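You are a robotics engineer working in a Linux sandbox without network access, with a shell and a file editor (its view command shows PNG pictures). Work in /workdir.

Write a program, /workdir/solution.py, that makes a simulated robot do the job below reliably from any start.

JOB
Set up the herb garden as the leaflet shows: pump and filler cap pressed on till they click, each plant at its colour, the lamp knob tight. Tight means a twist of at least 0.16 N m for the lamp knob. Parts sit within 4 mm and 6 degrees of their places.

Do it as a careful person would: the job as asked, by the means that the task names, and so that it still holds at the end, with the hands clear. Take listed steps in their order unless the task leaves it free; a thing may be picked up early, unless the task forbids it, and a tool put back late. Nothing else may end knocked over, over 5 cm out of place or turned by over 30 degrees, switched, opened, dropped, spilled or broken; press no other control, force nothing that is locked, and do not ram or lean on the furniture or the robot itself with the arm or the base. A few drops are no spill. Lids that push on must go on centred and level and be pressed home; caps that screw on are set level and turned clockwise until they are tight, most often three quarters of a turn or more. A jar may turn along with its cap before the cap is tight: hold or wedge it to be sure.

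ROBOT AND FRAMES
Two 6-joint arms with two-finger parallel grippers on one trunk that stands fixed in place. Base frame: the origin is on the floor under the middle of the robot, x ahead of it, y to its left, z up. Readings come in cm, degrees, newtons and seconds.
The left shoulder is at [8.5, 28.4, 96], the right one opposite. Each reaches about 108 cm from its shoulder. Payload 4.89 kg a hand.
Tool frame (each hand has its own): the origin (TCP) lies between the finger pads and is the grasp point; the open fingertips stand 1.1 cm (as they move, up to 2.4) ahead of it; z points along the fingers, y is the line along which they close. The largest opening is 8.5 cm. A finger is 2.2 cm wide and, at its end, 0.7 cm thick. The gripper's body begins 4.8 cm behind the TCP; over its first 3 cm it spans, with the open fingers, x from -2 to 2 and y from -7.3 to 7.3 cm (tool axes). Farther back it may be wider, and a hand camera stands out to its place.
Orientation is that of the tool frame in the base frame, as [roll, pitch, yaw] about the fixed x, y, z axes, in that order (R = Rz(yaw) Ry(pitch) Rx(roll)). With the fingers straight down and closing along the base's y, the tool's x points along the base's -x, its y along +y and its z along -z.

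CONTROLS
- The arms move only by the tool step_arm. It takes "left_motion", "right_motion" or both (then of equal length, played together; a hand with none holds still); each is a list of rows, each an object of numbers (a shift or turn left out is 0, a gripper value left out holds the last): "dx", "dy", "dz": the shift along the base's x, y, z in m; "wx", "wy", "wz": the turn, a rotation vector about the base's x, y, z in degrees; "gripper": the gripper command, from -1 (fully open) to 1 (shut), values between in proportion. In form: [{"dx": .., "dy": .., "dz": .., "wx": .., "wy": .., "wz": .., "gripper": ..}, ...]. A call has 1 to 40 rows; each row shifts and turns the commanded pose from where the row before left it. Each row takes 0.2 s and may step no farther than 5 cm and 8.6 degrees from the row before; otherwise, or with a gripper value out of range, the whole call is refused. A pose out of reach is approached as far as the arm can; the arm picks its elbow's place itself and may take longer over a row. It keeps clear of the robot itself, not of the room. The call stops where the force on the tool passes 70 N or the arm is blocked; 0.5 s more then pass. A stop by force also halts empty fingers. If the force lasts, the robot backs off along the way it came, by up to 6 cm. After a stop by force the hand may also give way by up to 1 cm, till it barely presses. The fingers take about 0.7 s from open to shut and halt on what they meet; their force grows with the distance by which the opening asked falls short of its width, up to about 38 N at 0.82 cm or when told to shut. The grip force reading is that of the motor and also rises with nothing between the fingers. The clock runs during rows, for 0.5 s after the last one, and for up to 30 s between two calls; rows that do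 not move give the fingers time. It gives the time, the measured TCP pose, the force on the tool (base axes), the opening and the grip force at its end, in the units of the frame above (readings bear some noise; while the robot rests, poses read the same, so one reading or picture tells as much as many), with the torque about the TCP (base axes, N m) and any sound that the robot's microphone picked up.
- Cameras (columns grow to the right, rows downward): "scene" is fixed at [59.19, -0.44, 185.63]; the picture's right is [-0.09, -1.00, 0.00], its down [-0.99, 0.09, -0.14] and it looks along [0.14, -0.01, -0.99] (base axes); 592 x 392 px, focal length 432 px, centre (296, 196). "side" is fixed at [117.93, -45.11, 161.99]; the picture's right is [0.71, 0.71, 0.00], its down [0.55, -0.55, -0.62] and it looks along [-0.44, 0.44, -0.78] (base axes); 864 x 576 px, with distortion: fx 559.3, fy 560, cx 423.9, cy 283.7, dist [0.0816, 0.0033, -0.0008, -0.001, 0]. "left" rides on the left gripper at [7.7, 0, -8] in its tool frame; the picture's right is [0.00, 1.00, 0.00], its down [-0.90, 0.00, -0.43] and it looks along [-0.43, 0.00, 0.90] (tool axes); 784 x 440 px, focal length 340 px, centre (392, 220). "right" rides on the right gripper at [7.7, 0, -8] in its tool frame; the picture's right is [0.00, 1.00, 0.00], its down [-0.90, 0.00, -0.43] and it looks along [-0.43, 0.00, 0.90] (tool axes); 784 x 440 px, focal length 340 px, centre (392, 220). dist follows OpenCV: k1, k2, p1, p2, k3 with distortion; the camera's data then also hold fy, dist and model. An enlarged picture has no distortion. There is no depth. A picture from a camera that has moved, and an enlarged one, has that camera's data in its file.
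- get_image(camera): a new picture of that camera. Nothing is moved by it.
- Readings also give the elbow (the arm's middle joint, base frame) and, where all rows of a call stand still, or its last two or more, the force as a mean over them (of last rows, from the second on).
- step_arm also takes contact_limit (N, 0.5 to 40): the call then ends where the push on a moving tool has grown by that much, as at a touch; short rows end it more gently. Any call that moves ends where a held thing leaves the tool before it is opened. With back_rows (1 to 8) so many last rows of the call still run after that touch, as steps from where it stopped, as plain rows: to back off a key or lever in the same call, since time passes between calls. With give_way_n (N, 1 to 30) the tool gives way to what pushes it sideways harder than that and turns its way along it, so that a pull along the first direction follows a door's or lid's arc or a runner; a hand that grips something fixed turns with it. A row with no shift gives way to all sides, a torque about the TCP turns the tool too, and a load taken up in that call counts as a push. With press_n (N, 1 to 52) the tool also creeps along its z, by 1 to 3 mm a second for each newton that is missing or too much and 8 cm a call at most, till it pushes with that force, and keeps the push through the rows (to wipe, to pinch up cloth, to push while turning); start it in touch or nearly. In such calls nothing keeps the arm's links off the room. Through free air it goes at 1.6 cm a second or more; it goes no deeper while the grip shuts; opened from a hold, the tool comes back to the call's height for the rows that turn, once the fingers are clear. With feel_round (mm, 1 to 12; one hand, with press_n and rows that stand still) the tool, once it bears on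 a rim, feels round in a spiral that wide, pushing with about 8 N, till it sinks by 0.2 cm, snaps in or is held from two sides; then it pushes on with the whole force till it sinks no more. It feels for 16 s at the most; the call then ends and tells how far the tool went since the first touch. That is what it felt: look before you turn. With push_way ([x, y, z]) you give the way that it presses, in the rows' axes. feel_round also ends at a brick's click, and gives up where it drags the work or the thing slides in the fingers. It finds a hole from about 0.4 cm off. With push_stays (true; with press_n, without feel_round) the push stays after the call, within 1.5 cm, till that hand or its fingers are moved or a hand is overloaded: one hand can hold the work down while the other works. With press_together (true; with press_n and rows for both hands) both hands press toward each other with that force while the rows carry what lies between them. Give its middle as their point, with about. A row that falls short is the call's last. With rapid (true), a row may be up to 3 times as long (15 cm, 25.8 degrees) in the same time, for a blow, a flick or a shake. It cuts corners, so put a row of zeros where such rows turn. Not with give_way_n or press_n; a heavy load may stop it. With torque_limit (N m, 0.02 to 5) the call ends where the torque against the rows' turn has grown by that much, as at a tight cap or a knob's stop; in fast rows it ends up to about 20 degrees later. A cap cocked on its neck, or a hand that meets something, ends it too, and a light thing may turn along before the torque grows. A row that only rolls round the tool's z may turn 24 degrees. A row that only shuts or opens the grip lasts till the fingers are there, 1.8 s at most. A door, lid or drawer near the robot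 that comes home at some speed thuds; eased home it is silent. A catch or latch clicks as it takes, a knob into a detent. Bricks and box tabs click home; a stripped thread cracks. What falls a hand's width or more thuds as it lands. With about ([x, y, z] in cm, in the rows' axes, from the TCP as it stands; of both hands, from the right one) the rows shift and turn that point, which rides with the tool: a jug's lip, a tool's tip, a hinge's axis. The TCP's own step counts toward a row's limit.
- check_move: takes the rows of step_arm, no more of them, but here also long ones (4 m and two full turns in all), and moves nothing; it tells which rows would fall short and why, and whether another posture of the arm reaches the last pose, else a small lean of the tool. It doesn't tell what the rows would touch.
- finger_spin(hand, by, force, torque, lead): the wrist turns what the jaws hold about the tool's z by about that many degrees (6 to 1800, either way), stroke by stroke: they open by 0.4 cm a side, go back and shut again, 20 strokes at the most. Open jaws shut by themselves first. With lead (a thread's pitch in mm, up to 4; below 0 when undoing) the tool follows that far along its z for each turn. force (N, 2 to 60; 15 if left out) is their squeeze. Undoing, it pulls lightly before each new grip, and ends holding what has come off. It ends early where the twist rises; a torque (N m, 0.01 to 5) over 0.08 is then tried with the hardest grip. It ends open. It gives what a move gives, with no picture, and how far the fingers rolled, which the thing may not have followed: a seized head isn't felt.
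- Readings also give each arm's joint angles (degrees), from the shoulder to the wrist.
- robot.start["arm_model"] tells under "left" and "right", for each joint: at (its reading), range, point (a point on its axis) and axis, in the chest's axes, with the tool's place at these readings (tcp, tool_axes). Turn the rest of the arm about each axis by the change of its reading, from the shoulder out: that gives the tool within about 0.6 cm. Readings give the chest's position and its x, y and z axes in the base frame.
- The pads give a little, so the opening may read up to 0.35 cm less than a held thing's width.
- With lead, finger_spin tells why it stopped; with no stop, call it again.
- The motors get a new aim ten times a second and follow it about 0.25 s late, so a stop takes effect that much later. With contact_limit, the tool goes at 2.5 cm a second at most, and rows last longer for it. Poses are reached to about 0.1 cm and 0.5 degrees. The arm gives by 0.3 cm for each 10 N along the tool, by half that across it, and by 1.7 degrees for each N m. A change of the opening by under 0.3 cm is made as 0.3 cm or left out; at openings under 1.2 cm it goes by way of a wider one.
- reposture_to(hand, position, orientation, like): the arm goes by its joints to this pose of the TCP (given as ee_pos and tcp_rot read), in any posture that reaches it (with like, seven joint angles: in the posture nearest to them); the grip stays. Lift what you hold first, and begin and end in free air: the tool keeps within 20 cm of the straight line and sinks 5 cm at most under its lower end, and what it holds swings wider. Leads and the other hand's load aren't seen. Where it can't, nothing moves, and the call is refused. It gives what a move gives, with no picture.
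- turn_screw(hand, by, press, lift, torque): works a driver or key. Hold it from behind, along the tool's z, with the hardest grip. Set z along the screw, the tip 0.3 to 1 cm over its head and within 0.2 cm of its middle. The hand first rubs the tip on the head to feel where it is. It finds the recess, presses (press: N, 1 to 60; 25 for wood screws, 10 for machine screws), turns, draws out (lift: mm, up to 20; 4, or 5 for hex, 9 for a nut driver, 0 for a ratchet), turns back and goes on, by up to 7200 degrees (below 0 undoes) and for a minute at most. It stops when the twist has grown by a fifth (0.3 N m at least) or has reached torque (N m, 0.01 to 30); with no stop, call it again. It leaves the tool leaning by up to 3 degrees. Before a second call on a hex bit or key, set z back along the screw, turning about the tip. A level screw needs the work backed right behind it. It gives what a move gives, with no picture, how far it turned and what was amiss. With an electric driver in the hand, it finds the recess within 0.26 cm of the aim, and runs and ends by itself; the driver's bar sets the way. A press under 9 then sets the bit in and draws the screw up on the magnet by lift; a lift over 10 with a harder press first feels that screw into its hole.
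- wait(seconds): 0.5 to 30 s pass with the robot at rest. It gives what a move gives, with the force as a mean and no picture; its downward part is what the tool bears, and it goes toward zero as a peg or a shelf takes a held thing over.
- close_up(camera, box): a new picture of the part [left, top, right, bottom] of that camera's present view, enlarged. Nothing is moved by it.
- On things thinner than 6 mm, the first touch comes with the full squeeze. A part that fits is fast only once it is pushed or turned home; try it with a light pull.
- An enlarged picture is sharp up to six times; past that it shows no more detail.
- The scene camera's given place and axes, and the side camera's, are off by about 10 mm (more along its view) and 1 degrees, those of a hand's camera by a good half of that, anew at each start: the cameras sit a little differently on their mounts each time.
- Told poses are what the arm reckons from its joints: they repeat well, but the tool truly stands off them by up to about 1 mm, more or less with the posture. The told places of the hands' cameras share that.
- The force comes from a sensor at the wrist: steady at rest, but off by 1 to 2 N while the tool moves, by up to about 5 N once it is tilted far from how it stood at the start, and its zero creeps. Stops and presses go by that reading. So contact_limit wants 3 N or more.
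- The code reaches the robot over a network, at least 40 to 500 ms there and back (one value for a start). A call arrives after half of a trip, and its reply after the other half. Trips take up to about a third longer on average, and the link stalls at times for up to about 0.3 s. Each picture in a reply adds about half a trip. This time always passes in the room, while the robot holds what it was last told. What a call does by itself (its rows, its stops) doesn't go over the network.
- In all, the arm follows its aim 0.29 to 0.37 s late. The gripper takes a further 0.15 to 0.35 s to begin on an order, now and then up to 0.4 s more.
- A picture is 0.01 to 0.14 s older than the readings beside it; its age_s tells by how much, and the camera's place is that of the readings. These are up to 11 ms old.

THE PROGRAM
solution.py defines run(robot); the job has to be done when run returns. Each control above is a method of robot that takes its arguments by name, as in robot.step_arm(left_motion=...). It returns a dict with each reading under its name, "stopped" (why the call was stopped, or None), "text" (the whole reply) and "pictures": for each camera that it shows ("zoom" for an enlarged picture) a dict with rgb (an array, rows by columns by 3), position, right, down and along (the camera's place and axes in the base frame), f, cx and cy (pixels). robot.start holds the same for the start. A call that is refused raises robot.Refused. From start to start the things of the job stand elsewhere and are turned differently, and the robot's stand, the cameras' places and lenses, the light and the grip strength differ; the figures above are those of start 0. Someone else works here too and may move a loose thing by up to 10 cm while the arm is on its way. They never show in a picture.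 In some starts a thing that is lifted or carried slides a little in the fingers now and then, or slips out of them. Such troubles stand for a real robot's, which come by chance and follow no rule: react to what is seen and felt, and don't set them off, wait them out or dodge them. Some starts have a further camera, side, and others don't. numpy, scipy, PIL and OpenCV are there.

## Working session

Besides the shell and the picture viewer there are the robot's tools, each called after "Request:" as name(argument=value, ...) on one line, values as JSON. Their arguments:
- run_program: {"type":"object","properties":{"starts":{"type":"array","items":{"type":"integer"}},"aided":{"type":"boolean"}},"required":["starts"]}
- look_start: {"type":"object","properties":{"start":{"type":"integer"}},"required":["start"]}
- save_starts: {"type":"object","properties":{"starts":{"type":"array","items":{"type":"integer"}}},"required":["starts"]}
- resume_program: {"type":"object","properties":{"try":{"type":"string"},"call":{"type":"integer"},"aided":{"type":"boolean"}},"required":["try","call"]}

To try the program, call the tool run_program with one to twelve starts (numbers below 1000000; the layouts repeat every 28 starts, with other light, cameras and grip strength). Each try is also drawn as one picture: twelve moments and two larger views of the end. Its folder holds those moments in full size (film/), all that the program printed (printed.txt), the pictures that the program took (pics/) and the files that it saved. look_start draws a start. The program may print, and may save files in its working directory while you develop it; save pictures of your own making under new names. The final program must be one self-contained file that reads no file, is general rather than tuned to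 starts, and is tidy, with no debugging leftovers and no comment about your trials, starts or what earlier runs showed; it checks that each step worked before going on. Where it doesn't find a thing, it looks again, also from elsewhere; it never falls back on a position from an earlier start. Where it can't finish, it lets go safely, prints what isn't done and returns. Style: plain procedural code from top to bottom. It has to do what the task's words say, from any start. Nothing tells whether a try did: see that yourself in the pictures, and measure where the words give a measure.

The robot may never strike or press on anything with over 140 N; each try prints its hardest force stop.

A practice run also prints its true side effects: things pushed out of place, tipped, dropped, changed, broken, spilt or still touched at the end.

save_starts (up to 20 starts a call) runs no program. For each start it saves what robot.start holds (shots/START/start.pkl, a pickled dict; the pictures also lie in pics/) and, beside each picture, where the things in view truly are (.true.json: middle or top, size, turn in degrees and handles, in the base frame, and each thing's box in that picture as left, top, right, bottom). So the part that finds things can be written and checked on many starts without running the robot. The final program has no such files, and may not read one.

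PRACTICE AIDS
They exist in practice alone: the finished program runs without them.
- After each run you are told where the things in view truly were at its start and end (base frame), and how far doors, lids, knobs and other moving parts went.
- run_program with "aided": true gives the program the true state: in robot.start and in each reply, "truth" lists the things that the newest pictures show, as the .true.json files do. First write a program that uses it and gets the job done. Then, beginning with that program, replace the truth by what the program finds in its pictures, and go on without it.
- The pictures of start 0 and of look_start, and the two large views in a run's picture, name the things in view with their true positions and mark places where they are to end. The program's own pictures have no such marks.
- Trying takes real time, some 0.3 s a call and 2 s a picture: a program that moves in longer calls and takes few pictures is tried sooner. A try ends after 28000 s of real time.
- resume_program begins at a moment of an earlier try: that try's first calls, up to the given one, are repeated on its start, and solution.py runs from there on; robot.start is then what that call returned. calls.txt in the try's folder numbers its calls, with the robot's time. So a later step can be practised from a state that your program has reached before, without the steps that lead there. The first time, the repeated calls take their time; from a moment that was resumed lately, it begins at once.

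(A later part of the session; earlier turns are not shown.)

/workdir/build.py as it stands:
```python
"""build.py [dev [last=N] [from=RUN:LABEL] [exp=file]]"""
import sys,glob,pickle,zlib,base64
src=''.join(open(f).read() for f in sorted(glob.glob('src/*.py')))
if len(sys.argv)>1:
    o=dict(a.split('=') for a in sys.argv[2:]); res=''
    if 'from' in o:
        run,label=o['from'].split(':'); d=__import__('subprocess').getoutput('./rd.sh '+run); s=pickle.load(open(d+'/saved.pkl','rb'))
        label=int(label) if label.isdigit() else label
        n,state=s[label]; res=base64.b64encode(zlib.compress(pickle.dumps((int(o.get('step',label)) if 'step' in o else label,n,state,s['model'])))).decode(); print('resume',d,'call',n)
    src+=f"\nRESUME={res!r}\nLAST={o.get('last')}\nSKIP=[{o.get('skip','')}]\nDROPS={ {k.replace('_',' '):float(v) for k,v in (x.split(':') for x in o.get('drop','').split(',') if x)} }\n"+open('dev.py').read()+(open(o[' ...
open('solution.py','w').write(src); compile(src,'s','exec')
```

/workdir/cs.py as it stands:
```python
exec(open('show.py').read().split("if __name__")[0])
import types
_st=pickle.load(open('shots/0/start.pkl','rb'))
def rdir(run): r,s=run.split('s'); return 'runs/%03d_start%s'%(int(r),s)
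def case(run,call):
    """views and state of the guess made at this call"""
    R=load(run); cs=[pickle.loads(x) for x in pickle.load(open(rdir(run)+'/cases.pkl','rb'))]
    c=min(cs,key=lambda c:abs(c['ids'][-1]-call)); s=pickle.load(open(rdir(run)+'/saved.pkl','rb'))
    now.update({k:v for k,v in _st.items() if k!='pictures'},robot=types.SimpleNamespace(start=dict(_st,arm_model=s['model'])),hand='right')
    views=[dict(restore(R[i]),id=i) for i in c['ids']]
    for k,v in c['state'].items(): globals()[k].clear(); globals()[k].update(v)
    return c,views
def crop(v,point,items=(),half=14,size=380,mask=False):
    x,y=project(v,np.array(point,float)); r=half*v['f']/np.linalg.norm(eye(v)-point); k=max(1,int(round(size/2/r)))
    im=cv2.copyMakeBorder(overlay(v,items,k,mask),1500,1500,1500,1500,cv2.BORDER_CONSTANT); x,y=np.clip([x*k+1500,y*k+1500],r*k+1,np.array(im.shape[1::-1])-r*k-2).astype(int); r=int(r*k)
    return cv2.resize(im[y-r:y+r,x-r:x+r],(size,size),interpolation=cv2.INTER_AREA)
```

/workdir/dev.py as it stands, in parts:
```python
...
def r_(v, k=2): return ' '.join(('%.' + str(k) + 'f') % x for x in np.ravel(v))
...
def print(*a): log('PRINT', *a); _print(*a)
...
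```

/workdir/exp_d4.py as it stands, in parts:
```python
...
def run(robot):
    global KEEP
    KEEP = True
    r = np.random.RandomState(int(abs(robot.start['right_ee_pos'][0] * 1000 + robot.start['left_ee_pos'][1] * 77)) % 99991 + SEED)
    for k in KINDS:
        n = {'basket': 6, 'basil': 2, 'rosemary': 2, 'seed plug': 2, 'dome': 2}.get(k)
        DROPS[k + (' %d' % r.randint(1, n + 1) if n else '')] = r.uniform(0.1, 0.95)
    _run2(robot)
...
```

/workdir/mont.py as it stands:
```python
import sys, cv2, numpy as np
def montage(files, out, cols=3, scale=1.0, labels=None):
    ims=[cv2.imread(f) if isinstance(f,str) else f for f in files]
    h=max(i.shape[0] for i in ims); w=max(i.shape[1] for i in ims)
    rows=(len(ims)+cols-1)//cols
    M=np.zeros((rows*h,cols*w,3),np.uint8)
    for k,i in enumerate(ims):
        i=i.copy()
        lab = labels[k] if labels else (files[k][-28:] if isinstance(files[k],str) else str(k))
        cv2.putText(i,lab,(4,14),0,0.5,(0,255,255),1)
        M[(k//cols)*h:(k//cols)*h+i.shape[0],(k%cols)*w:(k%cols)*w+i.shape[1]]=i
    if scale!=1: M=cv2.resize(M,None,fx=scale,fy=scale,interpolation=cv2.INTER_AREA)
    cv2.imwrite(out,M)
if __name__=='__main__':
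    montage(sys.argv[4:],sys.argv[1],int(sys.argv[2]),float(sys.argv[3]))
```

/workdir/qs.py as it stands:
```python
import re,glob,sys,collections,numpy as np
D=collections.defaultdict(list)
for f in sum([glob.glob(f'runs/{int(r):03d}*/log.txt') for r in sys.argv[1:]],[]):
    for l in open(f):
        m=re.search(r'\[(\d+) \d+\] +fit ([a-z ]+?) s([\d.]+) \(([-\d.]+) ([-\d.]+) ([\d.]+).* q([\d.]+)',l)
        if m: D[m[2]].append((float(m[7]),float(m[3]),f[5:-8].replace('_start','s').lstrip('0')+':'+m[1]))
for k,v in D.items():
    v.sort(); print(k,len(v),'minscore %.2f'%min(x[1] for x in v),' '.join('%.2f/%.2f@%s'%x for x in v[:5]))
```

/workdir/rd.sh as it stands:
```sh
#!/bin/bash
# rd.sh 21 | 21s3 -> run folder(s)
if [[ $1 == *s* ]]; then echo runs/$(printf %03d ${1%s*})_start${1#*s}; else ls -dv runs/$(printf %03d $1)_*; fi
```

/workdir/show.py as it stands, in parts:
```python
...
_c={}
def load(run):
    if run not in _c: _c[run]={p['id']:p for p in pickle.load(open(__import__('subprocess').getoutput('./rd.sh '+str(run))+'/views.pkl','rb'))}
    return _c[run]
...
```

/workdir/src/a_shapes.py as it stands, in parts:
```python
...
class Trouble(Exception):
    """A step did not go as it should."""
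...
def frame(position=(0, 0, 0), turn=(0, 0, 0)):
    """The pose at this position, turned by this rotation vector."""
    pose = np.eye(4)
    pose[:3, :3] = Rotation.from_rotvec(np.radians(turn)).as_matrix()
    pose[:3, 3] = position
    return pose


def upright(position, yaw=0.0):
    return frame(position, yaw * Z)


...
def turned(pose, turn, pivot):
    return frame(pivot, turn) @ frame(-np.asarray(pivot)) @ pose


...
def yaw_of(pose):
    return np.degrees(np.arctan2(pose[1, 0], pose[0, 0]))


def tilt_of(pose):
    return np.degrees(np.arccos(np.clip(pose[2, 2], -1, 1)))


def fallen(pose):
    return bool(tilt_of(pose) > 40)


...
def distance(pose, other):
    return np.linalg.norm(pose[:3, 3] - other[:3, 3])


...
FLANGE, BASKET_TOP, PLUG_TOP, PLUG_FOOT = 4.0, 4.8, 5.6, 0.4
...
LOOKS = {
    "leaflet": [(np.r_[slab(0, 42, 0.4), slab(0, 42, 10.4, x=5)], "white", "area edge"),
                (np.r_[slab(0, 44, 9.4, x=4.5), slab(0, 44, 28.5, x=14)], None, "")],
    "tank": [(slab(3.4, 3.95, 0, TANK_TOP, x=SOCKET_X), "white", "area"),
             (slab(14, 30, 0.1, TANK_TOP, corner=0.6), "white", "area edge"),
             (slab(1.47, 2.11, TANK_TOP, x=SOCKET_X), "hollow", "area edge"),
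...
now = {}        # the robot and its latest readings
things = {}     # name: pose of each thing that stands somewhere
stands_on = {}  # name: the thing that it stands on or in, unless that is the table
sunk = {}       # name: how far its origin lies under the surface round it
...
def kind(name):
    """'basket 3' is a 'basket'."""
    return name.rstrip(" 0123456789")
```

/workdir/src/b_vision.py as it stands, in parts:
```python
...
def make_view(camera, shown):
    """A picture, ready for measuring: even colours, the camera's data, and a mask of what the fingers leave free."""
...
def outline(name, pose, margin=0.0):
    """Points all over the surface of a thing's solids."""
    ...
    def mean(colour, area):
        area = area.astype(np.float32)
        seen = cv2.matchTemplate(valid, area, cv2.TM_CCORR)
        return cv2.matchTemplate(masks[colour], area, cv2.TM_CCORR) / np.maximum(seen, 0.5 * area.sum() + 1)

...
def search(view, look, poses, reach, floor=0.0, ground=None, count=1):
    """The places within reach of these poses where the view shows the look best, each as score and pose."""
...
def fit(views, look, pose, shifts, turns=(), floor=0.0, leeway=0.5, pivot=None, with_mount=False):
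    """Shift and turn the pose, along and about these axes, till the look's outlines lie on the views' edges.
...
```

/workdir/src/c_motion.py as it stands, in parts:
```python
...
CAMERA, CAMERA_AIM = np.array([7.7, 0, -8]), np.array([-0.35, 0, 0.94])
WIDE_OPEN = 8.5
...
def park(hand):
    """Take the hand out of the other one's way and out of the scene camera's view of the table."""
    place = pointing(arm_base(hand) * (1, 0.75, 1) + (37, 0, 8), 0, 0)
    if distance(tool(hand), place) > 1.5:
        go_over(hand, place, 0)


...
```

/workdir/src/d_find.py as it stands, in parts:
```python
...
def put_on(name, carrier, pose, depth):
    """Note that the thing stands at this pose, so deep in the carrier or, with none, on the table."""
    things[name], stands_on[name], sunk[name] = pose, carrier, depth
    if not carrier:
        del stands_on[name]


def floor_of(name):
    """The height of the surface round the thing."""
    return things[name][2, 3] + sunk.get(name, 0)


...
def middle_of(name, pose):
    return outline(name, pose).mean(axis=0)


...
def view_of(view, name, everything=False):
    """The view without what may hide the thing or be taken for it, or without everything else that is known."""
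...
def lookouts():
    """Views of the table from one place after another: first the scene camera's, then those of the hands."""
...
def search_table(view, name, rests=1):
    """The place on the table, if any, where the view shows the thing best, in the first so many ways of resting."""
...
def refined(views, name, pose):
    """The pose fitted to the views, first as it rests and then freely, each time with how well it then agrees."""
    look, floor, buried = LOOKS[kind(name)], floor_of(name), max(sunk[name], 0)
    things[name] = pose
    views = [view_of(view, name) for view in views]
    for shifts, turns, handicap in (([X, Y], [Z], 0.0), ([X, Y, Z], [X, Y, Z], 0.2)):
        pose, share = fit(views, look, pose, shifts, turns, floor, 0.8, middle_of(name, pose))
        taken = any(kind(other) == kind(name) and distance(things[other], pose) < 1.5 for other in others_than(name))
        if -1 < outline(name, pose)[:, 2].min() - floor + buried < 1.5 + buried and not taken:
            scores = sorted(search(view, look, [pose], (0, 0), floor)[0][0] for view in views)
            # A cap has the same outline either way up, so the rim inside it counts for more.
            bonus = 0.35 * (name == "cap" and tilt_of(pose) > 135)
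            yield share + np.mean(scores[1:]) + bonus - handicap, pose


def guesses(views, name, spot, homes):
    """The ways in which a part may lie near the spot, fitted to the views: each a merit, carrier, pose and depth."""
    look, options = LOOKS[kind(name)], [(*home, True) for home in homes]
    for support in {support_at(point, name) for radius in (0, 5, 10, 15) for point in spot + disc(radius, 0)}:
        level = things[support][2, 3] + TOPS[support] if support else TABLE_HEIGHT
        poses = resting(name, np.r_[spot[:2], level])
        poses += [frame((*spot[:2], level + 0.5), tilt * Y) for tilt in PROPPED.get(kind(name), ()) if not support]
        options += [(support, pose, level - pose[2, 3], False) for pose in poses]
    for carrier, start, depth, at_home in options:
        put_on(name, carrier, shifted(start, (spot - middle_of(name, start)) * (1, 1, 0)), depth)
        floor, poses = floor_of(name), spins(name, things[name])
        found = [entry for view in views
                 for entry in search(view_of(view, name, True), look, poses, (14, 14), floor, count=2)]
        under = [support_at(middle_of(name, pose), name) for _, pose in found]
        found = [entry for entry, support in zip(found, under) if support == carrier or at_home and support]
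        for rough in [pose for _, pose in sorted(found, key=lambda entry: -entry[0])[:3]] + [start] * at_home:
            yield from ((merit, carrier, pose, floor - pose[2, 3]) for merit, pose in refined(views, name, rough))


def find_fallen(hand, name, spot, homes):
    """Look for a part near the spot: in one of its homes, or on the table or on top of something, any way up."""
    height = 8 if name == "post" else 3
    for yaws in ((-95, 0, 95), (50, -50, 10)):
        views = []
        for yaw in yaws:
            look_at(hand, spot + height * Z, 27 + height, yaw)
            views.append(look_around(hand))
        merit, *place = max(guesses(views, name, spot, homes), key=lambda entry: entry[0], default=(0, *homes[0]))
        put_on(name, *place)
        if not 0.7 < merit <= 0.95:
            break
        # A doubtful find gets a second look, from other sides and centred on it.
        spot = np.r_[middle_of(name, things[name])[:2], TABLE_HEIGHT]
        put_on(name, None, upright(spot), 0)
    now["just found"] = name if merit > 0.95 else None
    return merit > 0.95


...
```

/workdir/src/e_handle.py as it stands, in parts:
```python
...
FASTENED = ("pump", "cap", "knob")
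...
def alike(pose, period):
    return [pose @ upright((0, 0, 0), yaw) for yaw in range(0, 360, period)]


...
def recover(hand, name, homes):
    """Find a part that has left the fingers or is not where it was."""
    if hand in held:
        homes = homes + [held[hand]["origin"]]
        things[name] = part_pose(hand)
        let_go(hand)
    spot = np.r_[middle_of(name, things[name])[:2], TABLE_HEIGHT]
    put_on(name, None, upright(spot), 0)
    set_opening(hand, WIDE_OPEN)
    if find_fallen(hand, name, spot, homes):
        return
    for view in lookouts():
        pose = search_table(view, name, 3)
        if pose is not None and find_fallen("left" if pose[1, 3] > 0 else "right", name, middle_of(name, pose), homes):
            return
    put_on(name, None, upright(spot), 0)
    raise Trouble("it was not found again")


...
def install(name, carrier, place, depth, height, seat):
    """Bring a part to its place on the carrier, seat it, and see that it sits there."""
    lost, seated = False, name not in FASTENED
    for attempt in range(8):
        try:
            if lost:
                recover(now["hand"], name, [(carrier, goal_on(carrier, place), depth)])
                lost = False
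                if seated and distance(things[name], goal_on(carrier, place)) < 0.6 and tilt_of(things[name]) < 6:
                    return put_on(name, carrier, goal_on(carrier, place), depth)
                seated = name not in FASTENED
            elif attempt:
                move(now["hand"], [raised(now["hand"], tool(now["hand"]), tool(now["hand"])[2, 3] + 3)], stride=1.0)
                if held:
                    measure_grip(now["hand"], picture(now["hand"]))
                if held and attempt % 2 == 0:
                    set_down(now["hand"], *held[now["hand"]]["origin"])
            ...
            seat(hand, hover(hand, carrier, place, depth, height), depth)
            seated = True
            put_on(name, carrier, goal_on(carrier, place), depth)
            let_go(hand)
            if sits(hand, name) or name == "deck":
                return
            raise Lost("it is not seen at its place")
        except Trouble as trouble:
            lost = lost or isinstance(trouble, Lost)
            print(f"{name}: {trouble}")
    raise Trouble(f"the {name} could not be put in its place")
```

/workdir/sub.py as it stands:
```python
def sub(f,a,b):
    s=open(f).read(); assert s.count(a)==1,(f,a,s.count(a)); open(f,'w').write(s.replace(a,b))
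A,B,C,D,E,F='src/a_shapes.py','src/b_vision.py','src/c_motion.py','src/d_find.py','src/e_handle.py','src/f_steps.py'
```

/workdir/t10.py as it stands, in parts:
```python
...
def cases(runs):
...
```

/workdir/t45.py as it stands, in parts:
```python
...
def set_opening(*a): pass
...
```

Request:
run_program(starts=[176], aided=true)

```text
start 176: the program ran to its end; ended at 658 s after 262 calls; force stops 0; side effects: none; picture: runs/064_start176/film.png
truly, at the start (base frame, cm): garden tank middle [91.3, 5.0, 78.1], turned -85.0 degrees; planting deck middle [68.1, 3.9, 75.1], turned -90.0 degrees; grow basket middle [66.5, 42.7, 76.9], turned -91.0 degrees; purple basil seedling middle [92.9, 40.1, 78.8], turned -106.0 degrees; grow basket middle [66.4, 36.5, 76.9], turned -91.0 degrees; purple basil seedling middle [83.5, 30.0, 78.8], turned -56.0 degrees; grow basket middle [66.2, 30.3, 76.9], turned -91.0 degrees; rosemary seedling middle [89.4, 28.2, 79.9], turned -6.0 degrees; grow basket middle [72.7, 42.6, 76.9], turned -91.0 degrees; rosemary seedling middle [85.2, 35.9, 79.9], turned 44.0 degrees; grow basket middle [72.6, 36.4, 76.9], turned -91.0 degrees; seed plug middle [87.0, 41.9, 77.2], turned 94.0 degrees; grow basket middle [72.4, 30.2, 76.9], turned -91.0 degrees; seed plug middle [91.2, 34.2, 77.2], turned 144.0 degrees; clear dome middle [91.1, -18.3, 75.8], turned -109.0 degrees; clear dome middle [95.8, -27.5, 75.8], turned -103.0 degrees
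truly, at the end (base frame, cm): garden tank middle [74.0, -0.1, 78.1], turned -91.0 degrees; planting deck middle [72.4, -0.1, 82.5], turned -91.0 degrees; grow basket middle [68.8, 5.8, 80.5], turned -90.0 degrees; purple basil seedling middle [75.9, 5.7, 82.8], turned 176.0 degrees; grow basket middle [68.8, -5.9, 80.5], turned -133.0 degrees; purple basil seedling middle [68.9, -5.9, 82.8], turned -48.0 degrees; grow basket middle [72.2, -11.6, 80.5], turned -47.0 degrees; rosemary seedling middle [75.8, -5.9, 83.9], turned -20.0 degrees; grow basket middle [72.5, 11.5, 80.5], turned 179.0 degrees; rosemary seedling middle [68.8, 5.9, 83.9], turned 30.0 degrees; grow basket middle [76.0, 5.7, 80.5], turned -136.0 degrees; seed plug middle [72.1, -11.7, 81.2], turned 110.0 degrees; grow basket middle [75.9, -5.9, 80.5], turned -150.0 degrees; seed plug middle [72.4, 11.4, 81.2], turned 145.0 degrees; clear dome middle [91.1, -18.3, 75.8], turned -109.0 degrees; clear dome middle [95.8, -27.5, 75.8], turned -103.0 degrees
The herb garden is set up.
```

```bash
cd /workdir && cat show.py; cat runs/063_start176/pics/240_left.json; ls runs/064_start176; python3 -c "
import pickle; s=pickle.load(open('runs/064_start176/saved.pkl','rb')); print(list(s))"
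```

```text
"""show.py RUN id id ... [cols=3] [scale=.8] [crop=l,t,r,b] [plain=1] -> v/a.png"""
import sys,glob,pickle
exec(''.join(open(f).read() for f in sorted(glob.glob('src/*.py'))))
from mont import montage
_c={}
def load(run):
    if run not in _c: _c[run]={p['id']:p for p in pickle.load(open(__import__('subprocess').getoutput('./rd.sh '+str(run))+'/views.pkl','rb'))}
    return _c[run]
def restore(p):
    for k,v in pickle.loads(p['state']).items(): globals()[k].clear(); globals()[k].update(v)
    for h in held: held[h].setdefault('first grip',held[h]['grip'])
    now.update(p['now']); v=make_view(p['camera'],{**p['shown'],'rgb':cv2.imdecode(p['jpg'],1)}); return v
def overlay(view,items,k=1,mask=True):
    im=np.clip((np.maximum(view['rgb'][:,:,::-1],0)/255)**.8*290,0,255).astype(np.uint8).copy()
    if mask: im[view['free']==0]=im[view['free']==0]//2+np.array([50,0,0],np.uint8)
    im=cv2.resize(im,None,fx=k,fy=k,interpolation=cv2.INTER_CUBIC)
    for look,pose,floor in items:
        for pts,c,use in pieces(LOOKS[look] if isinstance(look,str) else look,pose,floor):
            if use: cv2.polylines(im,[np.round(cv2.convexHull((np.clip(project(view,carry(pose,pts))+.5,-3000,3000)*k-.5).astype(np.float32))*16).astype(np.int32)],True,(0,0,255),1,cv2.LINE_AA,4)
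    return im
if __name__=='__main__':
    o=dict(a.split('=') for a in sys.argv[2:] if '=' in a); ids=[a for a in sys.argv[2:] if '=' not in a]; ims=[]
    k=int(o.get('k',1))
    for i in ids:
        run,j=i.split(':') if ':' in i else (sys.argv[1],i)
        p=load(run)[min(load(run),key=lambda k:abs(k-int(j)))]; v=restore(p); im=overlay(v,[] if 'plain' in o else [d for d in p['drawn'] if d[0] in LOOKS],k,'plain' not in o)
        if 'crop' in o: l,t,r,b=[int(x)*k for x in o['crop'].split(',')]; im=im[t:b,l:r]
        ims.append(im)
    montage(ims,o.get('out','v/a.png'),int(o.get('cols',3)),float(o.get('scale',.7)),ids)
{"position": [93.83, 50.83, 105.49], "right": [0.9961, -0.0883, 0.0062], "down": [-0.0823, -0.8988, 0.4306], "along": [-0.0324, -0.4294, -0.9025], "f": 339.5, "cx": 392.0, "cy": 220.0, "age_s": 0.047}calls.txt
cases.pkl
film
film.png
log.txt
pics
printed.txt
saved.pkl
solution.py
views.pkl
['model', 0, 1, 'pump', 2, 'deck', 3, 4, 'cap', 5, 'basket 1', 'basket 2', 'basket 3', 'basket 4', 'basket 5', 'basket 6', 6, 'basil 1', 'basil 2', 'rosemary 1', 'rosemary 2', 'seed plug 1', 'seed plug 2', 'end']
```

```bash
cd /workdir && cat > t51.py <<'EOF'
exec(open('cs.py').read())
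import json
s=pickle.load(open('runs/064_start176/saved.pkl','rb'))
def setup():
    for k,v in pickle.loads(s['basil 1'][1]).items(): globals()[k].clear(); globals()[k].update(v)
    now.update({k:v for k,v in _st.items() if k!='pictures'},robot=types.SimpleNamespace(start=dict(_st,arm_model=s['model'])),hand='left')
def pic(n):
    f='runs/063_start176/pics/%03d_left'%n; j=json.load(open(f+'.json')); j['rgb']=cv2.imread(f+'.png')[:,:,::-1]
    Rc=np.array([j['right'],j['down'],j['along']]).T; Rt=np.array([[0,1,0],[-.9,0,-.43],[-.43,0,.9]]).T
    u,_,v=np.linalg.svd(Rc@np.linalg.inv(Rt)); R=u@v
    now['left_tcp_rot']=Rotation.from_matrix(R).as_euler('xyz',degrees=True); now['left_ee_pos']=np.array(j['position'])-R@CAMERA; now['left_width']=8.5
    j['position']=np.array(j['position']); return make_view('left',j)
if __name__=='__main__':
  for ids in ((240,243,245),(248,250,252)):
    setup(); name='basil 2'
    home=(stands_on[name],things[name],sunk[name]); print(home[1][:3,3],yaw_of(home[1]))
    views=[pic(i) for i in ids]; spot=np.r_[things[name][:2,3],74]
    put_on(name,None,upright(spot),0)
    r=sorted(guesses(views,name,spot,[home]),key=lambda e:-e[0])
    for m,c,p,d in r[:6]: print('%.2f'%m,c,middle_of(name,p).round(1),'t%.0f y%.0f'%(tilt_of(p),yaw_of(p)),round(d,2))
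    m,c,p,d=r[0]; put_on(name,c,p,d); fl=floor_of(name)
    vs=[view_of(v,name) for v in views]
    print('share',[round(fit([v],LOOKS['basil'],p,[X,Y],[Z],fl,0.3)[1],2) for v in vs],'scores',[round(search(v,LOOKS['basil'],[p],(0,0),fl)[0][0],2) for v in vs])
    montage([crop(v,middle_of(name,p),[('basil',p,fl)],7,400,True) for v in vs],'v/c%d.png'%ids[0],3,1,[str(i) for i in ids])
EOF
python3 t51.py; python3 mont.py v/b.png 1 1 v/c240.png v/c248.png
```

```text
[92.72544754 40.1200798  74.4       ] 69.7830344086065
0.84 plant rack [93.  39.7 78.9] t11 y51 3.03
0.74 plant rack [93.  39.8 78.9] t0 y51 3.04
0.73 plant rack [93.  39.6 78.9] t0 y80 3.04
0.69 plant rack [93.  39.7 79.2] t4 y67 2.76
0.68 plant rack [93.  39.8 79.3] t5 y79 2.66
0.68 plant rack [93.  39.8 78.9] t0 y69 3.04
share [0.59, 0.42, 0.41] scores [0.47, 0.54, 0.21]
[92.72544754 40.1200798  74.4       ] 69.7830344086065
1.06 plant rack [93.  39.7 78.7] t10 y65 3.22
0.78 plant rack [92.5 40.2 82. ] t0 y-80 0.0
0.75 plant rack [93.  39.5 78.9] t0 y69 3.04
0.74 plant rack [93.1 39.5 78.9] t0 y60 3.04
0.66 plant rack [93.1 39.5 79.5] t14 y106 2.28
0.64 plant rack [93.3 39.5 78.9] t0 y106 3.04
share [0.61, 0.56, 0.72] scores [0.48, 0.62, 0.63]
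```

View /workdir/v/b.png

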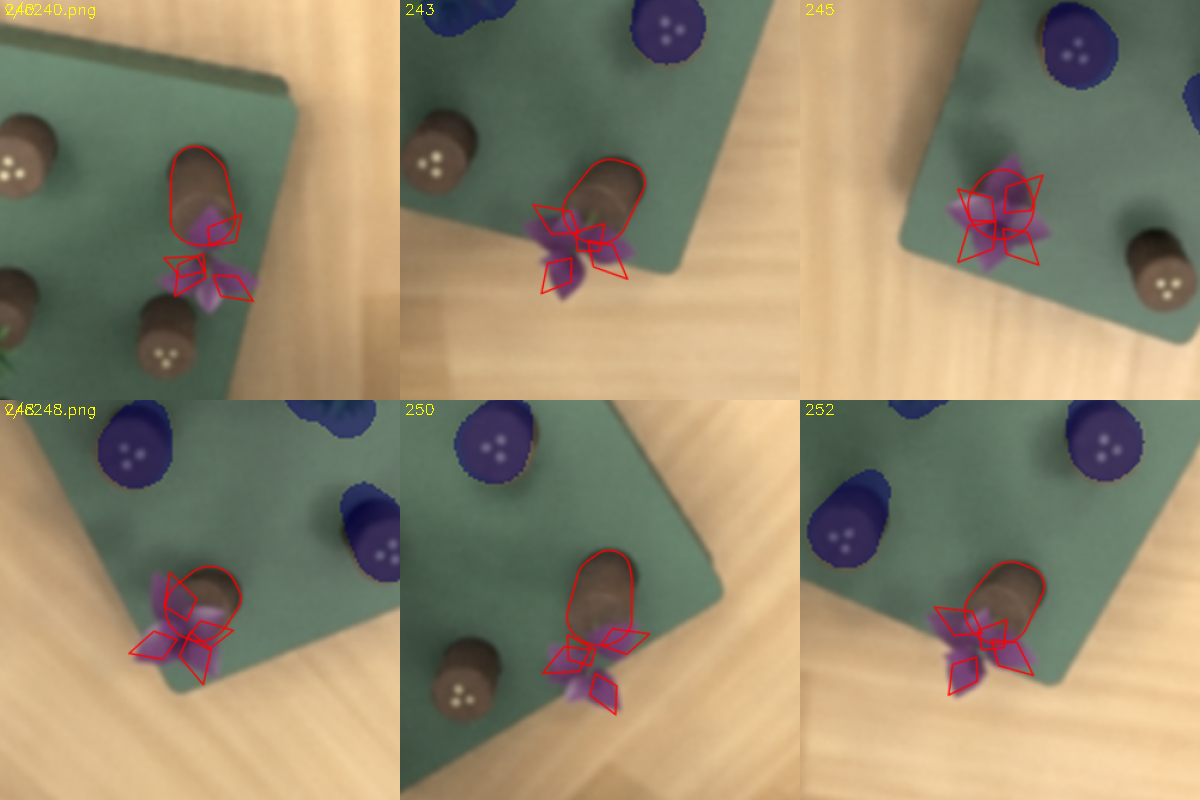

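```bash
cd /workdir && grep -l "cases.pkl\|case(" t*.py gs.py qs.py ev.py 2>/dev/null; cat gs.py; ls runs/*/cases.pkl | wc -l; nproc; free -g | head -2
```

```text
t13.py
t40.py
t41.py
t43.py
t44.py
t45.py
t46.py
t47.py
t48.py
t49.py
t50.py
ev.py
import re,glob,sys,collections,numpy as np
D=collections.defaultdict(list)
for f in sum([sorted(glob.glob(f'runs/{int(r):03d}*/log.txt')) for r in sys.argv[1:]],[]):
    L=open(f).read().split('\n')
    for i,l in enumerate(L):
        if re.search(r'\]   grip ',l):
            fs=[];j=i-1
            while ' fit ' in L[j]: fs.insert(0,L[j]); j-=1
            k=re.search(r'fit ([a-z ]+?)  ',fs[0])[1]; tag=f[5:-8].replace('_start','s').lstrip('0')+':'+l[1:].split()[0]
            P=[(float(re.search(r' q([\d.]+)',x)[1]),np.array(x.split(' d ')[1].split(),float),float(re.search(r' t([\d.]+)\)',x)[1])) for x in fs]
            D[k].append((tag,P))
for k,v in D.items():
    q=np.array([p[0][0] for _,p in v]); d=np.array([np.linalg.norm(p[0][1]) for _,p in v])
    print(k,len(v),'q',np.percentile(q,[0,25,50]).round(2),'d',np.percentile(d,[50,75,100]).round(2),' | '.join('%s q%.2f d%.2f->q%.2f dz%.2f t%.0f'%(t,p[0][0],np.linalg.norm(p[0][1]),p[1][0],p[1][1][2],p[1][2]) for t,p in v if len(p)>1 and p[1][0]>p[0][0]+.1))
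80
2
               total        used        free      shared  buff/cache   available
Mem:               3           0           3           0           0           3
```

```bash
cd /workdir && cat t50.py; echo ------; cat t48.py; echo -----; for f in runs/*/log.txt; do grep -H -A1 "GUESS" $f | grep "FALLEN" | sed -e 's/runs\///' -e 's/\/log.txt-/ /' ; done | grep -v "^0[0-3]" | awk '{print $5}' | sort | uniq -c
```

```text
exec(open('cs.py').read())
c,views=case('62s20',526); R=load('62s20'); v3=dict(restore(R[529]),id=529); vs=[views[1],views[2],v3]
res=[]
for hb in (0.9,1.0,1.1,1.2,1.3):
  for H in (1.4,1.5,1.6,1.7):
    for rb in (0.75,0.8,0.85,0.9):
        look=[(disc(1.38,0.05,hb),'black','area edge'),(disc(rb,hb,H),'hollow','edge'),(disc(0.25,H),'black','edge')]
        p,q=fit(vs,look,upright((86.25,-33.53,74)),[X,Y],leeway=0.3); res.append((round(q,3),hb,H,rb,p))
res.sort(key=lambda e:-e[0]); print([r[:4] for r in res[:10]])
q,hb,H,rb,p=res[0]; LOOKS['k']=[(disc(1.38,0.05,hb),'black','area edge'),(disc(rb,hb,H),'hollow','edge'),(disc(0.25,H),'black','edge')]
ims=[crop(v,p[:3,3]+Z,[('k',p,0)],half=2.4,size=380) for v in vs]
v=dict(restore(R[512]),id=512); p=things['knob']; ims.append(crop(v,p[:3,3]+Z,[('knob',p,0)],half=2.4,size=380))
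cv2.imwrite('v/a.png',(255*(np.hstack(ims)/255.)**0.55).astype(np.uint8))
------
exec(open('cs.py').read())
ims=[]
for a in sys.argv[1].split(','):
    run,call=a.split(':')[0],int(a.split(':')[1])
    c,views=case(run,call); name=c['name']; R=load(run)
    st=pickle.loads(R[min(k for k in R if k>c['ids'][-1])]['state']) if max(R)>c['ids'][-1] else pickle.loads(pickle.load(open(rdir(run)+'/saved.pkl','rb'))['end'][1])
    P=st['things'].get(name,upright(c['spot']))
    row=[crop(v,c['spot']+2*Z,[(kind(name),P,0)],half=14,size=330) for v in views]
    im=np.vstack(row); cv2.putText(im,a,(5,18),0,.6,(255,255,0),2); ims.append(im); _c.clear()
cv2.imwrite('v/a.png',np.hstack(ims))
-----
     31 basil
     23 basket
     11 cap
     11 deck
      8 dome
     10 knob
     25 lamp
     32 post
     31 pump
     39 rosemary
     17 seed
```

```bash
cd /workdir && cp -r src src_bak7 && python3 - <<'EOF'
from sub import *
sub(D,'''            scores = sorted(search(view, look, [pose], (0, 0), floor)[0][0] for view in views)
''','''            # A basil's plug is round, so only the leaves tell how it is turned.
            rolls = alike(pose, 15)[:12] if kind(name) == "basil" else [pose]
            found = sorted((search(view, look, rolls, (0, 0), floor)[0] for view in views), key=lambda entry: entry[0])
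''')
sub(D,'''            yield share + np.mean(scores[1:]) + bonus - handicap, pose
''','''            yield share + np.mean([score for score, _ in found[1:]]) + bonus - handicap, found[-1][1]
''')
EOF
python3 t51.py
cat > t52.py <<'EOF'
exec(open('cs.py').read())
import re,os
part=int(sys.argv[1]); out=[]
NAMES={'basil':'purple basil seedling','rosemary':'rosemary seedling','seed plug':'seed plug'}
todo=[]
for f in sorted(glob.glob('runs/*/cases.pkl'))[::-1]:
    m=re.match(r'runs/(\d+)_start(\d+)',f); run='%ds%s'%(int(m[1]),m[2])
    if not os.path.exists(f.replace('cases','views')): continue
    for x in pickle.load(open(f,'rb')):
        c=pickle.loads(x)
        if kind(c['name']) in NAMES: todo.append((run,c['ids'][-1]))
print(len(todo),flush=True)
for run,call in todo[part::2]:
    try:
        c,views=case(run,call); name=c['name']
        r=sorted(guesses(views,name,c['spot'],c['homes']),key=lambda e:-e[0])
    except Exception as e: print(run,call,'ERR',repr(e)); _c.clear(); continue
    T=[np.array(t['centre']) for t in c['truth'] if t['name']==NAMES[kind(name)]]
    def row(e):
        m,ca,p,d=e; return (round(m,2),ca,round(min([np.linalg.norm(middle_of(name,p)-t) for t in T]+[99]),1),round(tilt_of(p)),round(min(distance(p,h[1]) for h in c['homes']),1))
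    home=[row(e) for e in r if min(distance(e[2],h[1]) for h in c['homes'])<1.5 and tilt_of(e[2])<20]
    print(run,call,name,row(r[0]) if r else None,'HOME',home[:1],flush=True); _c.clear()
EOF
export OMP_NUM_THREADS=1 OPENBLAS_NUM_THREADS=1; (timeout 560 python3 t52.py 0 > o0.txt 2>&1 &) ; timeout 560 python3 t52.py 1 > o1.txt 2>&1; sleep 3; cat o0.txt o1.txt | sed -e 's/np.float64//g' | sort -k3,3 | cut -c1-150
```

```text
[92.72544754 40.1200798  74.4       ] 69.7830344086065
1.00 plant rack [93.  39.7 78.9] t11 y81 3.03
0.82 plant rack [93.  39.6 78.9] t0 y-130 3.04
0.78 plant rack [93.  39.8 78.9] t0 y171 3.04
0.78 plant rack [93.  39.8 78.9] t0 y-20 3.04
0.78 plant rack [93.  39.8 78.9] t0 y159 3.04
0.78 plant rack [93.  39.7 79.2] t6 y67 2.76
share [0.63, 0.42, 0.45] scores [0.65, 0.68, 0.42]
[92.72544754 40.1200798  74.4       ] 69.7830344086065
1.09 plant rack [93.  39.7 78.7] t10 y80 3.22
0.79 plant rack [92.5 40.2 82. ] t0 y-80 0.0
0.79 plant rack [93.  39.5 78.9] t0 y-126 3.04
0.75 plant rack [93.1 39.5 78.9] t0 y-135 3.04
0.75 plant rack [93.3 39.5 78.9] t0 y-134 3.04
0.72 plant rack [92.7 40.2 78.9] t0 y161 3.04
share [0.61, 0.52, 0.72] scores [0.57, 0.64, 0.67]
Still running in the background as job /tmp/bash_jobs.1000/656cb50b06c2 (pid 17910).
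```

```bash
cd /workdir && sleep 20; cat o0.txt o1.txt | sed -e 's/np.float64//g' -e 's/[()]//g' | sort -k3,3 | cut -c1-150
```

```text
96
96
62s20 179 basil 1 1.23, 'deck', 0.2, 78, 21.0 HOME [0.56, 'basket 3', 16.3, 0, 0.2]
62s20 223 basil 2 1.44, None, 0.2, 85, 8.1 HOME [0.5, 'basket 4', 3.0, 0, 0.3]
62s24 193 basil 1 1.18, None, 0.2, 87, 21.8 HOME [0.51, 'basket 3', 24.8, 0, 0.3]
62s24 248 basil 2 1.43, None, 0.1, 85, 17.8 HOME [0.51, 'basket 4', 13.9, 0, 0.2]
62s6 193 basil 1 0.82, 'deck', 3.0, 85, 19.7 HOME [0.45, 'basket 3', 18.9, 0, 0.2]
62s6 199 basil 1 0.88, 'deck', 3.1, 85, 19.2 HOME [0.44, 'basket 3', 19.0, 0, 0.2]
62s6 207 basil 1 1.36, 'deck', 0.2, 80, 21.1 HOME [0.44, 'basket 3', 18.8, 0, 0.2]
62s24 291 rosemary 1 1.14, None, 0.1, 0, 23.1 HOME [0.5, 'basket 2', 22.8, 0, 0.2]
62s6 278 rosemary 2 1.47, 'plant rack', 0.1, 88, 4.3 HOME [0.44, 'basket 5', 13.9, 0, 0.3]
```

```bash
cd /workdir && pgrep -fa t52; cat > t53.py <<'EOF'
exec(open('cs.py').read())
import time,cProfile,pstats
t=time.time(); c,views=case('62s20',179); print('load',time.time()-t); t=time.time()
pr=cProfile.Profile(); pr.enable()
r=sorted(guesses(views,c['name'],c['spot'],c['homes']),key=lambda e:-e[0]); pr.disable(); print('guess',time.time()-t,len(r))
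pstats.Stats(pr).sort_stats('cumtime').print_stats(14)
EOF
python3 t53.py | cut -c1-130 | grep -v "^$"; grep -h GUESS runs/062_start20/log.txt | cut -c1-60
```

```text
17921 timeout 560 python3 t52.py 0
17922 timeout 560 python3 t52.py 1
load 0.35424160957336426
guess 113.55288124084473 57
         6268748 function calls (6259394 primitive calls) in 113.553 seconds
   Ordered by: cumulative time
   List reduced from 320 to 14 due to restriction <14>
   ncalls  tottime  percall  cumtime  percall filename:lineno(function)
   2393/1    0.022    0.000  113.553  113.553 {built-in method builtins.sorted}
       58    0.095    0.002  113.553    1.958 <string>:872(guesses)
  288/210    0.129    0.000   99.604    0.474 <string>:374(search)
      288    4.494    0.016   99.278    0.345 <string>:329(slide)
    35892    2.426    0.000   83.374    0.002 <string>:349(mean)
    71784   79.111    0.001   79.111    0.001 {matchTemplate}
       87    0.001    0.000   24.806    0.285 <string>:888(<genexpr>)
       87    0.010    0.000   24.805    0.285 <string>:855(refined)
       60    0.036    0.001   12.400    0.207 <string>:440(fit)
      228    0.001    0.000   11.901    0.052 <string>:866(<genexpr>)
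[179 963] GUESS 476s 1.22 deck 77.5 5.6 83.5 t78 | 1.21 deck
[223 1286] GUESS 226s 1.40 None 101.3 46.4 75.2 t85 | 1.39 N
[235 1516] GUESS 173s 1.13 None 105.9 44.5 75.2 t85 | 1.13 N
[278 1684] GUESS 87s 0.55 None 60.5 -7.0 79.4 t25 | 0.49 bas
[288 1812] GUESS 83s 1.40 None 95.5 10.8 75.1 t88 | 1.40 Non
[341 2027] GUESS 110s 1.38 None 96.6 0.3 75.1 t88 | 1.38 Non
[442 2270] GUESS 91s 1.65 None 85.1 -10.9 80.6 t62 | 1.65 No
[493 2384] GUESS 33s 1.74 None 83.2 -29.4 74.8 t0 | 1.74 Non
[526 2438] GUESS 15s 1.71 None 86.2 -33.5 74.7 t0 | 1.71 Non
[578 2915] GUESS 18s 1.25 lamp 81.9 -3.5 98.2 t0 | 1.22 lamp
```

```bash
cd /workdir && pkill -f t52.py; cat > t54.py <<'EOF'
exec(open('cs.py').read())
import re,os
part=int(sys.argv[1])
NAMES={'basil':'purple basil seedling','rosemary':'rosemary seedling','seed plug':'seed plug','basket':'grow basket','dome':'clear dome'}
todo=[]
for f in sorted(glob.glob('runs/*/cases.pkl'))[::-1]:
    m=re.match(r'runs/(\d+)_start(\d+)',f); run='%ds%s'%(int(m[1]),m[2])
    if not os.path.exists(f.replace('cases','views')): continue
    for x in pickle.load(open(f,'rb')):
        c=pickle.loads(x)
        if kind(c['name']) in ('basil','rosemary','seed plug','basket'): todo.append((run,c['ids'][-1]))
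for run,call in todo[part::2]:
    try:
        c,views=case(run,call); name=c['name']
        T=[np.array(t['centre']) for t in c['truth'] if t['name']==NAMES.get(kind(name))]
        for carrier,start,depth in c['homes']:
            if fallen(start): continue
            put_on(name,carrier,start,depth)
            r=[(m,p) for m,p in refined(views,name,start) if distance(p,start)<1.2 and tilt_of(p)<20]
            if r:
                m,p=max(r,key=lambda e:e[0])
                print(kind(name).replace(' ','_'),'%.2f'%m,run,call,carrier,'%.1f'%min([np.linalg.norm(middle_of(name,p)-t) for t in T]+[99]),'t%.0f'%tilt_of(p),flush=True)
    except Exception as e: print('ERR',run,call,repr(e))
    _c.clear()
EOF
export OMP_NUM_THREADS=1 OPENBLAS_NUM_THREADS=1; (timeout 500 python3 t54.py 0 > o0.txt 2>&1 &) ; timeout 500 python3 t54.py 1 > o1.txt 2>&1; sleep 20; for k in basil rosemary seed_plug basket; do echo $k $(cat o0.txt o1.txt | grep -c "^$k"); cat o0.txt o1.txt | grep "^$k" | sort -k2,2 -r | head -9; done; grep -c ERR o0.txt o1.txt
```

```text
basil 60
basil 0.63 58s14 364 basket 3 24.2 t0
basil 0.56 62s20 179 basket 3 16.3 t0
basil 0.54 62s10 179 basket 3 3.4 t0
basil 0.54 58s7 250 basket 4 13.6 t0
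basil 0.53 58s0 316 plant rack 3.4 t0
basil 0.52 27s11 324 basket 4 13.8 t0
basil 0.51 62s24 248 basket 4 13.9 t0
basil 0.51 62s24 193 basket 3 24.8 t0
basil 0.51 62s1 190 basket 3 9.7 t0
rosemary 79
rosemary 0.76 58s21 321 plant rack 1.9 t0
rosemary 0.67 58s7 308 basket 5 12.5 t0
rosemary 0.67 58s0 403 basket 2 11.1 t0
rosemary 0.64 27s11 457 basket 2 25.6 t5
rosemary 0.62 58s7 328 basket 5 12.5 t0
rosemary 0.61 58s10 398 basket 2 30.6 t0
rosemary 0.58 58s0 393 plant rack 32.8 t0
rosemary 0.58 58s0 369 plant rack 32.8 t0
rosemary 0.58 58s0 353 basket 2 11.3 t0
seed_plug 34
seed_plug 1.38 58s14 465 plant rack 49.6 t0
seed_plug 1.32 58s3 380 plant rack 99.0 t0
seed_plug 1.27 27s11 584 plant rack 32.0 t0
seed_plug 0.65 48s132 293 basket 6 7.5 t0
seed_plug 0.55 27s11 584 basket 6 16.7 t0
seed_plug 0.49 48s132 320 basket 6 7.6 t0
seed_plug 0.48 48s132 344 basket 6 7.6 t0
seed_plug 0.47 58s21 364 plant rack 6.2 t0
seed_plug 0.47 48s132 304 basket 6 7.5 t0
basket 75
basket 1.90 58s14 169 basket rack 35.6 t0
basket 1.88 26s11 148 basket rack 6.2 t0
basket 1.86 26s11 179 basket rack 0.3 t0
basket 1.84 58s7 187 basket rack 36.4 t0
basket 1.82 33s30 159 basket rack 43.6 t0
basket 1.81 58s21 119 basket rack 6.3 t0
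basket 1.80 58s17 189 basket rack 29.7 t0
basket 1.78 58s10 120 basket rack 6.3 t0
basket 1.77 58s25 234 basket rack 21.5 t0
o0.txt:0
o1.txt:0
```

```bash
cd /workdir && python3 - <<'EOF'
from sub import *
sub(D,'''            yield from ((merit, carrier, pose, floor - pose[2, 3]) for merit, pose in refined(views, name, rough))
''','''            for merit, pose in refined(views, name, rough):
                # Where a basil stands in its hole, the leaves hide much of the plug's outline.
                hidden = kind(name) == "basil" and at_home and distance(pose, start) < 1.2 and not fallen(pose)
                yield merit + 0.2 * hidden, carrier, pose, floor - pose[2, 3]
''')
sub(D,'''def find_fallen(hand, name, spot, homes):
    """Look for a part near the spot: in one of its homes, or on the table or on top of something, any way up."""
    height = 8 if name == "post" else 3
''','''def find_fallen(name, spot, homes, least=0.95):
    """Look for a part near the spot: in one of its homes, or on the table or on top of something, any way up."""
    hand, height = "left" if spot[1] > 0 else "right", 8 if name == "post" else 3
    set_opening(hand, WIDE_OPEN)
''')
sub(D,'''        if not 0.7 < merit <= 0.95:
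''','''        if not 0.7 < merit <= least:
''')
sub(D,'''    now["just found"] = name if merit > 0.95 else None
    return merit > 0.95
''','''    now["just found"] = name if merit > least else None
    return merit > least
''')
sub(E,'''    set_opening(hand, WIDE_OPEN)
    if find_fallen(hand, name, spot, homes):
        return
    for view in lookouts():
        pose = search_table(view, name, 3)
        if pose is not None and find_fallen("left" if pose[1, 3] > 0 else "right", name, middle_of(name, pose), homes):
            return
    put_on(name, None, upright(spot), 0)
    raise Trouble("it was not found again")
''','''    if find_fallen(name, spot, homes):
        return
    for view in lookouts():
        pose = search_table(view, name, 3)
        if pose is not None and find_fallen(name, middle_of(name, pose), homes):
            return
    # It is nowhere else, so a fainter likeness near the spot is worth a try.
    if not find_fallen(name, spot, homes, 0.8):
        put_on(name, None, upright(spot), 0)
        raise Trouble("it was not found again")
''')
sub(E,'''    lost, seated = False, name not in FASTENED
''','''    lost, seated = 0, name not in FASTENED
''')
sub(E,'''                lost = False
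''','''                lost = 0
''')
sub(E,'''            lost = lost or isinstance(trouble, Lost)
            print(f"{name}: {trouble}")
''','''            lost += lost > 0 or isinstance(trouble, Lost)
            print(f"{name}: {trouble}")
        if lost > 2:
            break
''')
EOF
sed -i 's/lambda r, h, name, \*a: log(.FALLEN./lambda r, name, *a: log('"'"'FALLEN'"'"'/' dev.py; grep -n "FALLEN" dev.py | cut -c1-100; python3 t51.py | grep -A1 "^\[" ; tail -5 src/e_*.py; head -3 src/f_steps.py; ls runs/063_start170/pics | grep png | tail -22 | tr '\n' ' '; tail -75 runs/063_start170/calls.txt | grep -n get_image | tr '\n' ' '
```

```text
71:_wrap('find_fallen', lambda r, name, *a: log('FALLEN', name, r, stands_on.get(name), 'mid', r_(mi
[92.72544754 40.1200798  74.4       ] 69.7830344086065
1.20 plant rack [93.  39.7 78.9] t11 y81 3.03
--
[92.72544754 40.1200798  74.4       ] 69.7830344086065
1.29 plant rack [93.  39.7 78.7] t10 y80 3.22
            print(f"{name}: {trouble}")
        if lost > 2:
            break
    raise Trouble(f"the {name} could not be put in its place")

# ---------------------------------------------------------------- the steps

KNOB_TORQUE, PITCH_MM = 0.25, 1
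377_right.png 382_right.png 385_right.png 388_right.png 390_right.png 396_right.png 401_right.png 404_right.png 407_right.png 413_right.png 415_right.png 417_right.png 423_right.png 429_right.png 432_right.png 438_right.png 445_right.png 448_right.png 452_right.png 456_right.png 459_right.png 462_right.png 2:337 858.3 s get_image 5:340 863.4 s get_image 7:342 867.2 s get_image 13:348 880.8 s get_image 18:353 898.0 s get_image 21:356 902.1 s get_image 23:358 906.6 s get_image 29:364 919.6 s get_image 31:366 923.1 s get_image 33:368 926.0 s get_image 39:374 942.7 s get_image 44:379 955.0 s get_image 47:382 960.5 s get_image 53:388 973.8 s get_image 59:394 1035.2 s get_image 62:397 1088.9 s get_image 65:400 1143.1 s get_image 68:403 1160.3 s get_image 71:406 1174.2 s get_image 74:409 1177.5 s get_image 
```

```bash
cd /workdir && printf '\n' >> src/e_*.py; cd runs/063_start170/pics && python3 /workdir/mont.py /workdir/v/b.png 3 0.6 401_right.png 404_right.png 407_right.png 413_right.png 415_right.png 417_right.png 423_right.png 429_right.png 432_right.png; cd /workdir; sed -n 350,376p runs/063_start170/calls.txt | tr '\n' ';'
```

```text
350 894.0 s step_arm;351 895.5 s step_arm;352 897.9 s step_arm;353 898.0 s get_image;354 899.7 s step_arm;355 902.0 s step_arm;356 902.1 s get_image;357 906.5 s step_arm;358 906.6 s get_image;359 909.0 s step_arm;360 912.7 s step_arm;361 914.0 s step_arm;362 914.9 s step_arm;363 919.5 s step_arm;364 919.6 s get_image;365 923.0 s step_arm;366 923.1 s get_image;367 926.0 s step_arm;368 926.0 s get_image;369 928.2 s step_arm;370 932.7 s step_arm;371 934.8 s step_arm;372 935.8 s step_arm;373 942.6 s step_arm;374 942.7 s get_image;375 944.2 s step_arm;376 951.2 s step_arm;
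```

View /workdir/v/b.png

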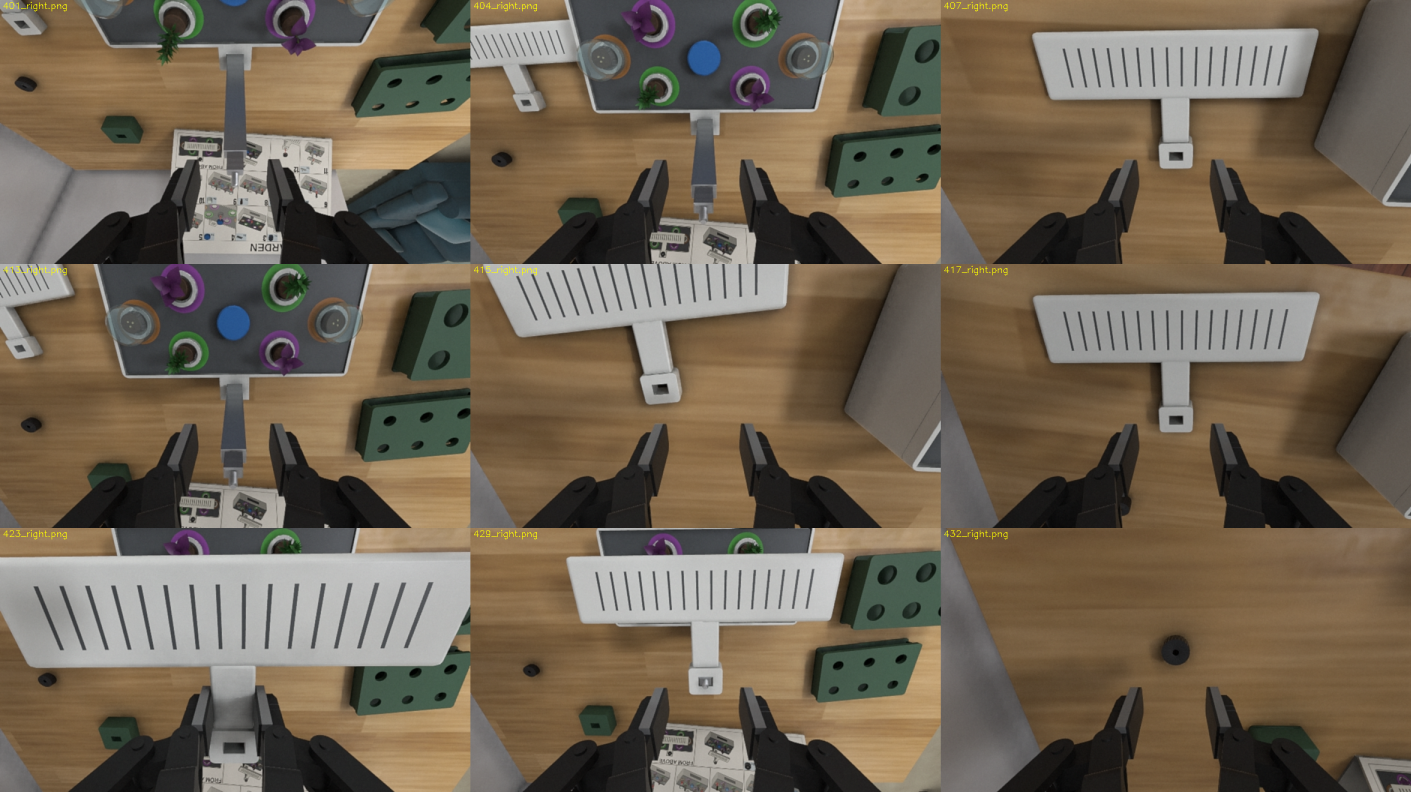

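```bash
cd /workdir && python3 lint.py; cat > exp_176.py <<'EOF'

def experiment():
    now.update(hand='left', clicks=0)
    name = 'basil 2'
    home = (stands_on[name], things[name], sunk[name])
    recover('left', name, [home])
    depth = BASKET_TOP - PLUG_FOOT
    install(name, 'basket 4', frame(PLUG_FOOT * Z), depth, depth + 1.5, set_in)
    park(now['hand'])
EOF
python3 build.py dev "from=64s176:basil 1" exp=exp_176.py
```

```text
unused top ['run']
disc unused set() undefined {'y', 'x'} shadows set()
slab unused set() undefined {'y', 'corner', 'x'} shadows set()
resume runs/064_start176 call 193
```

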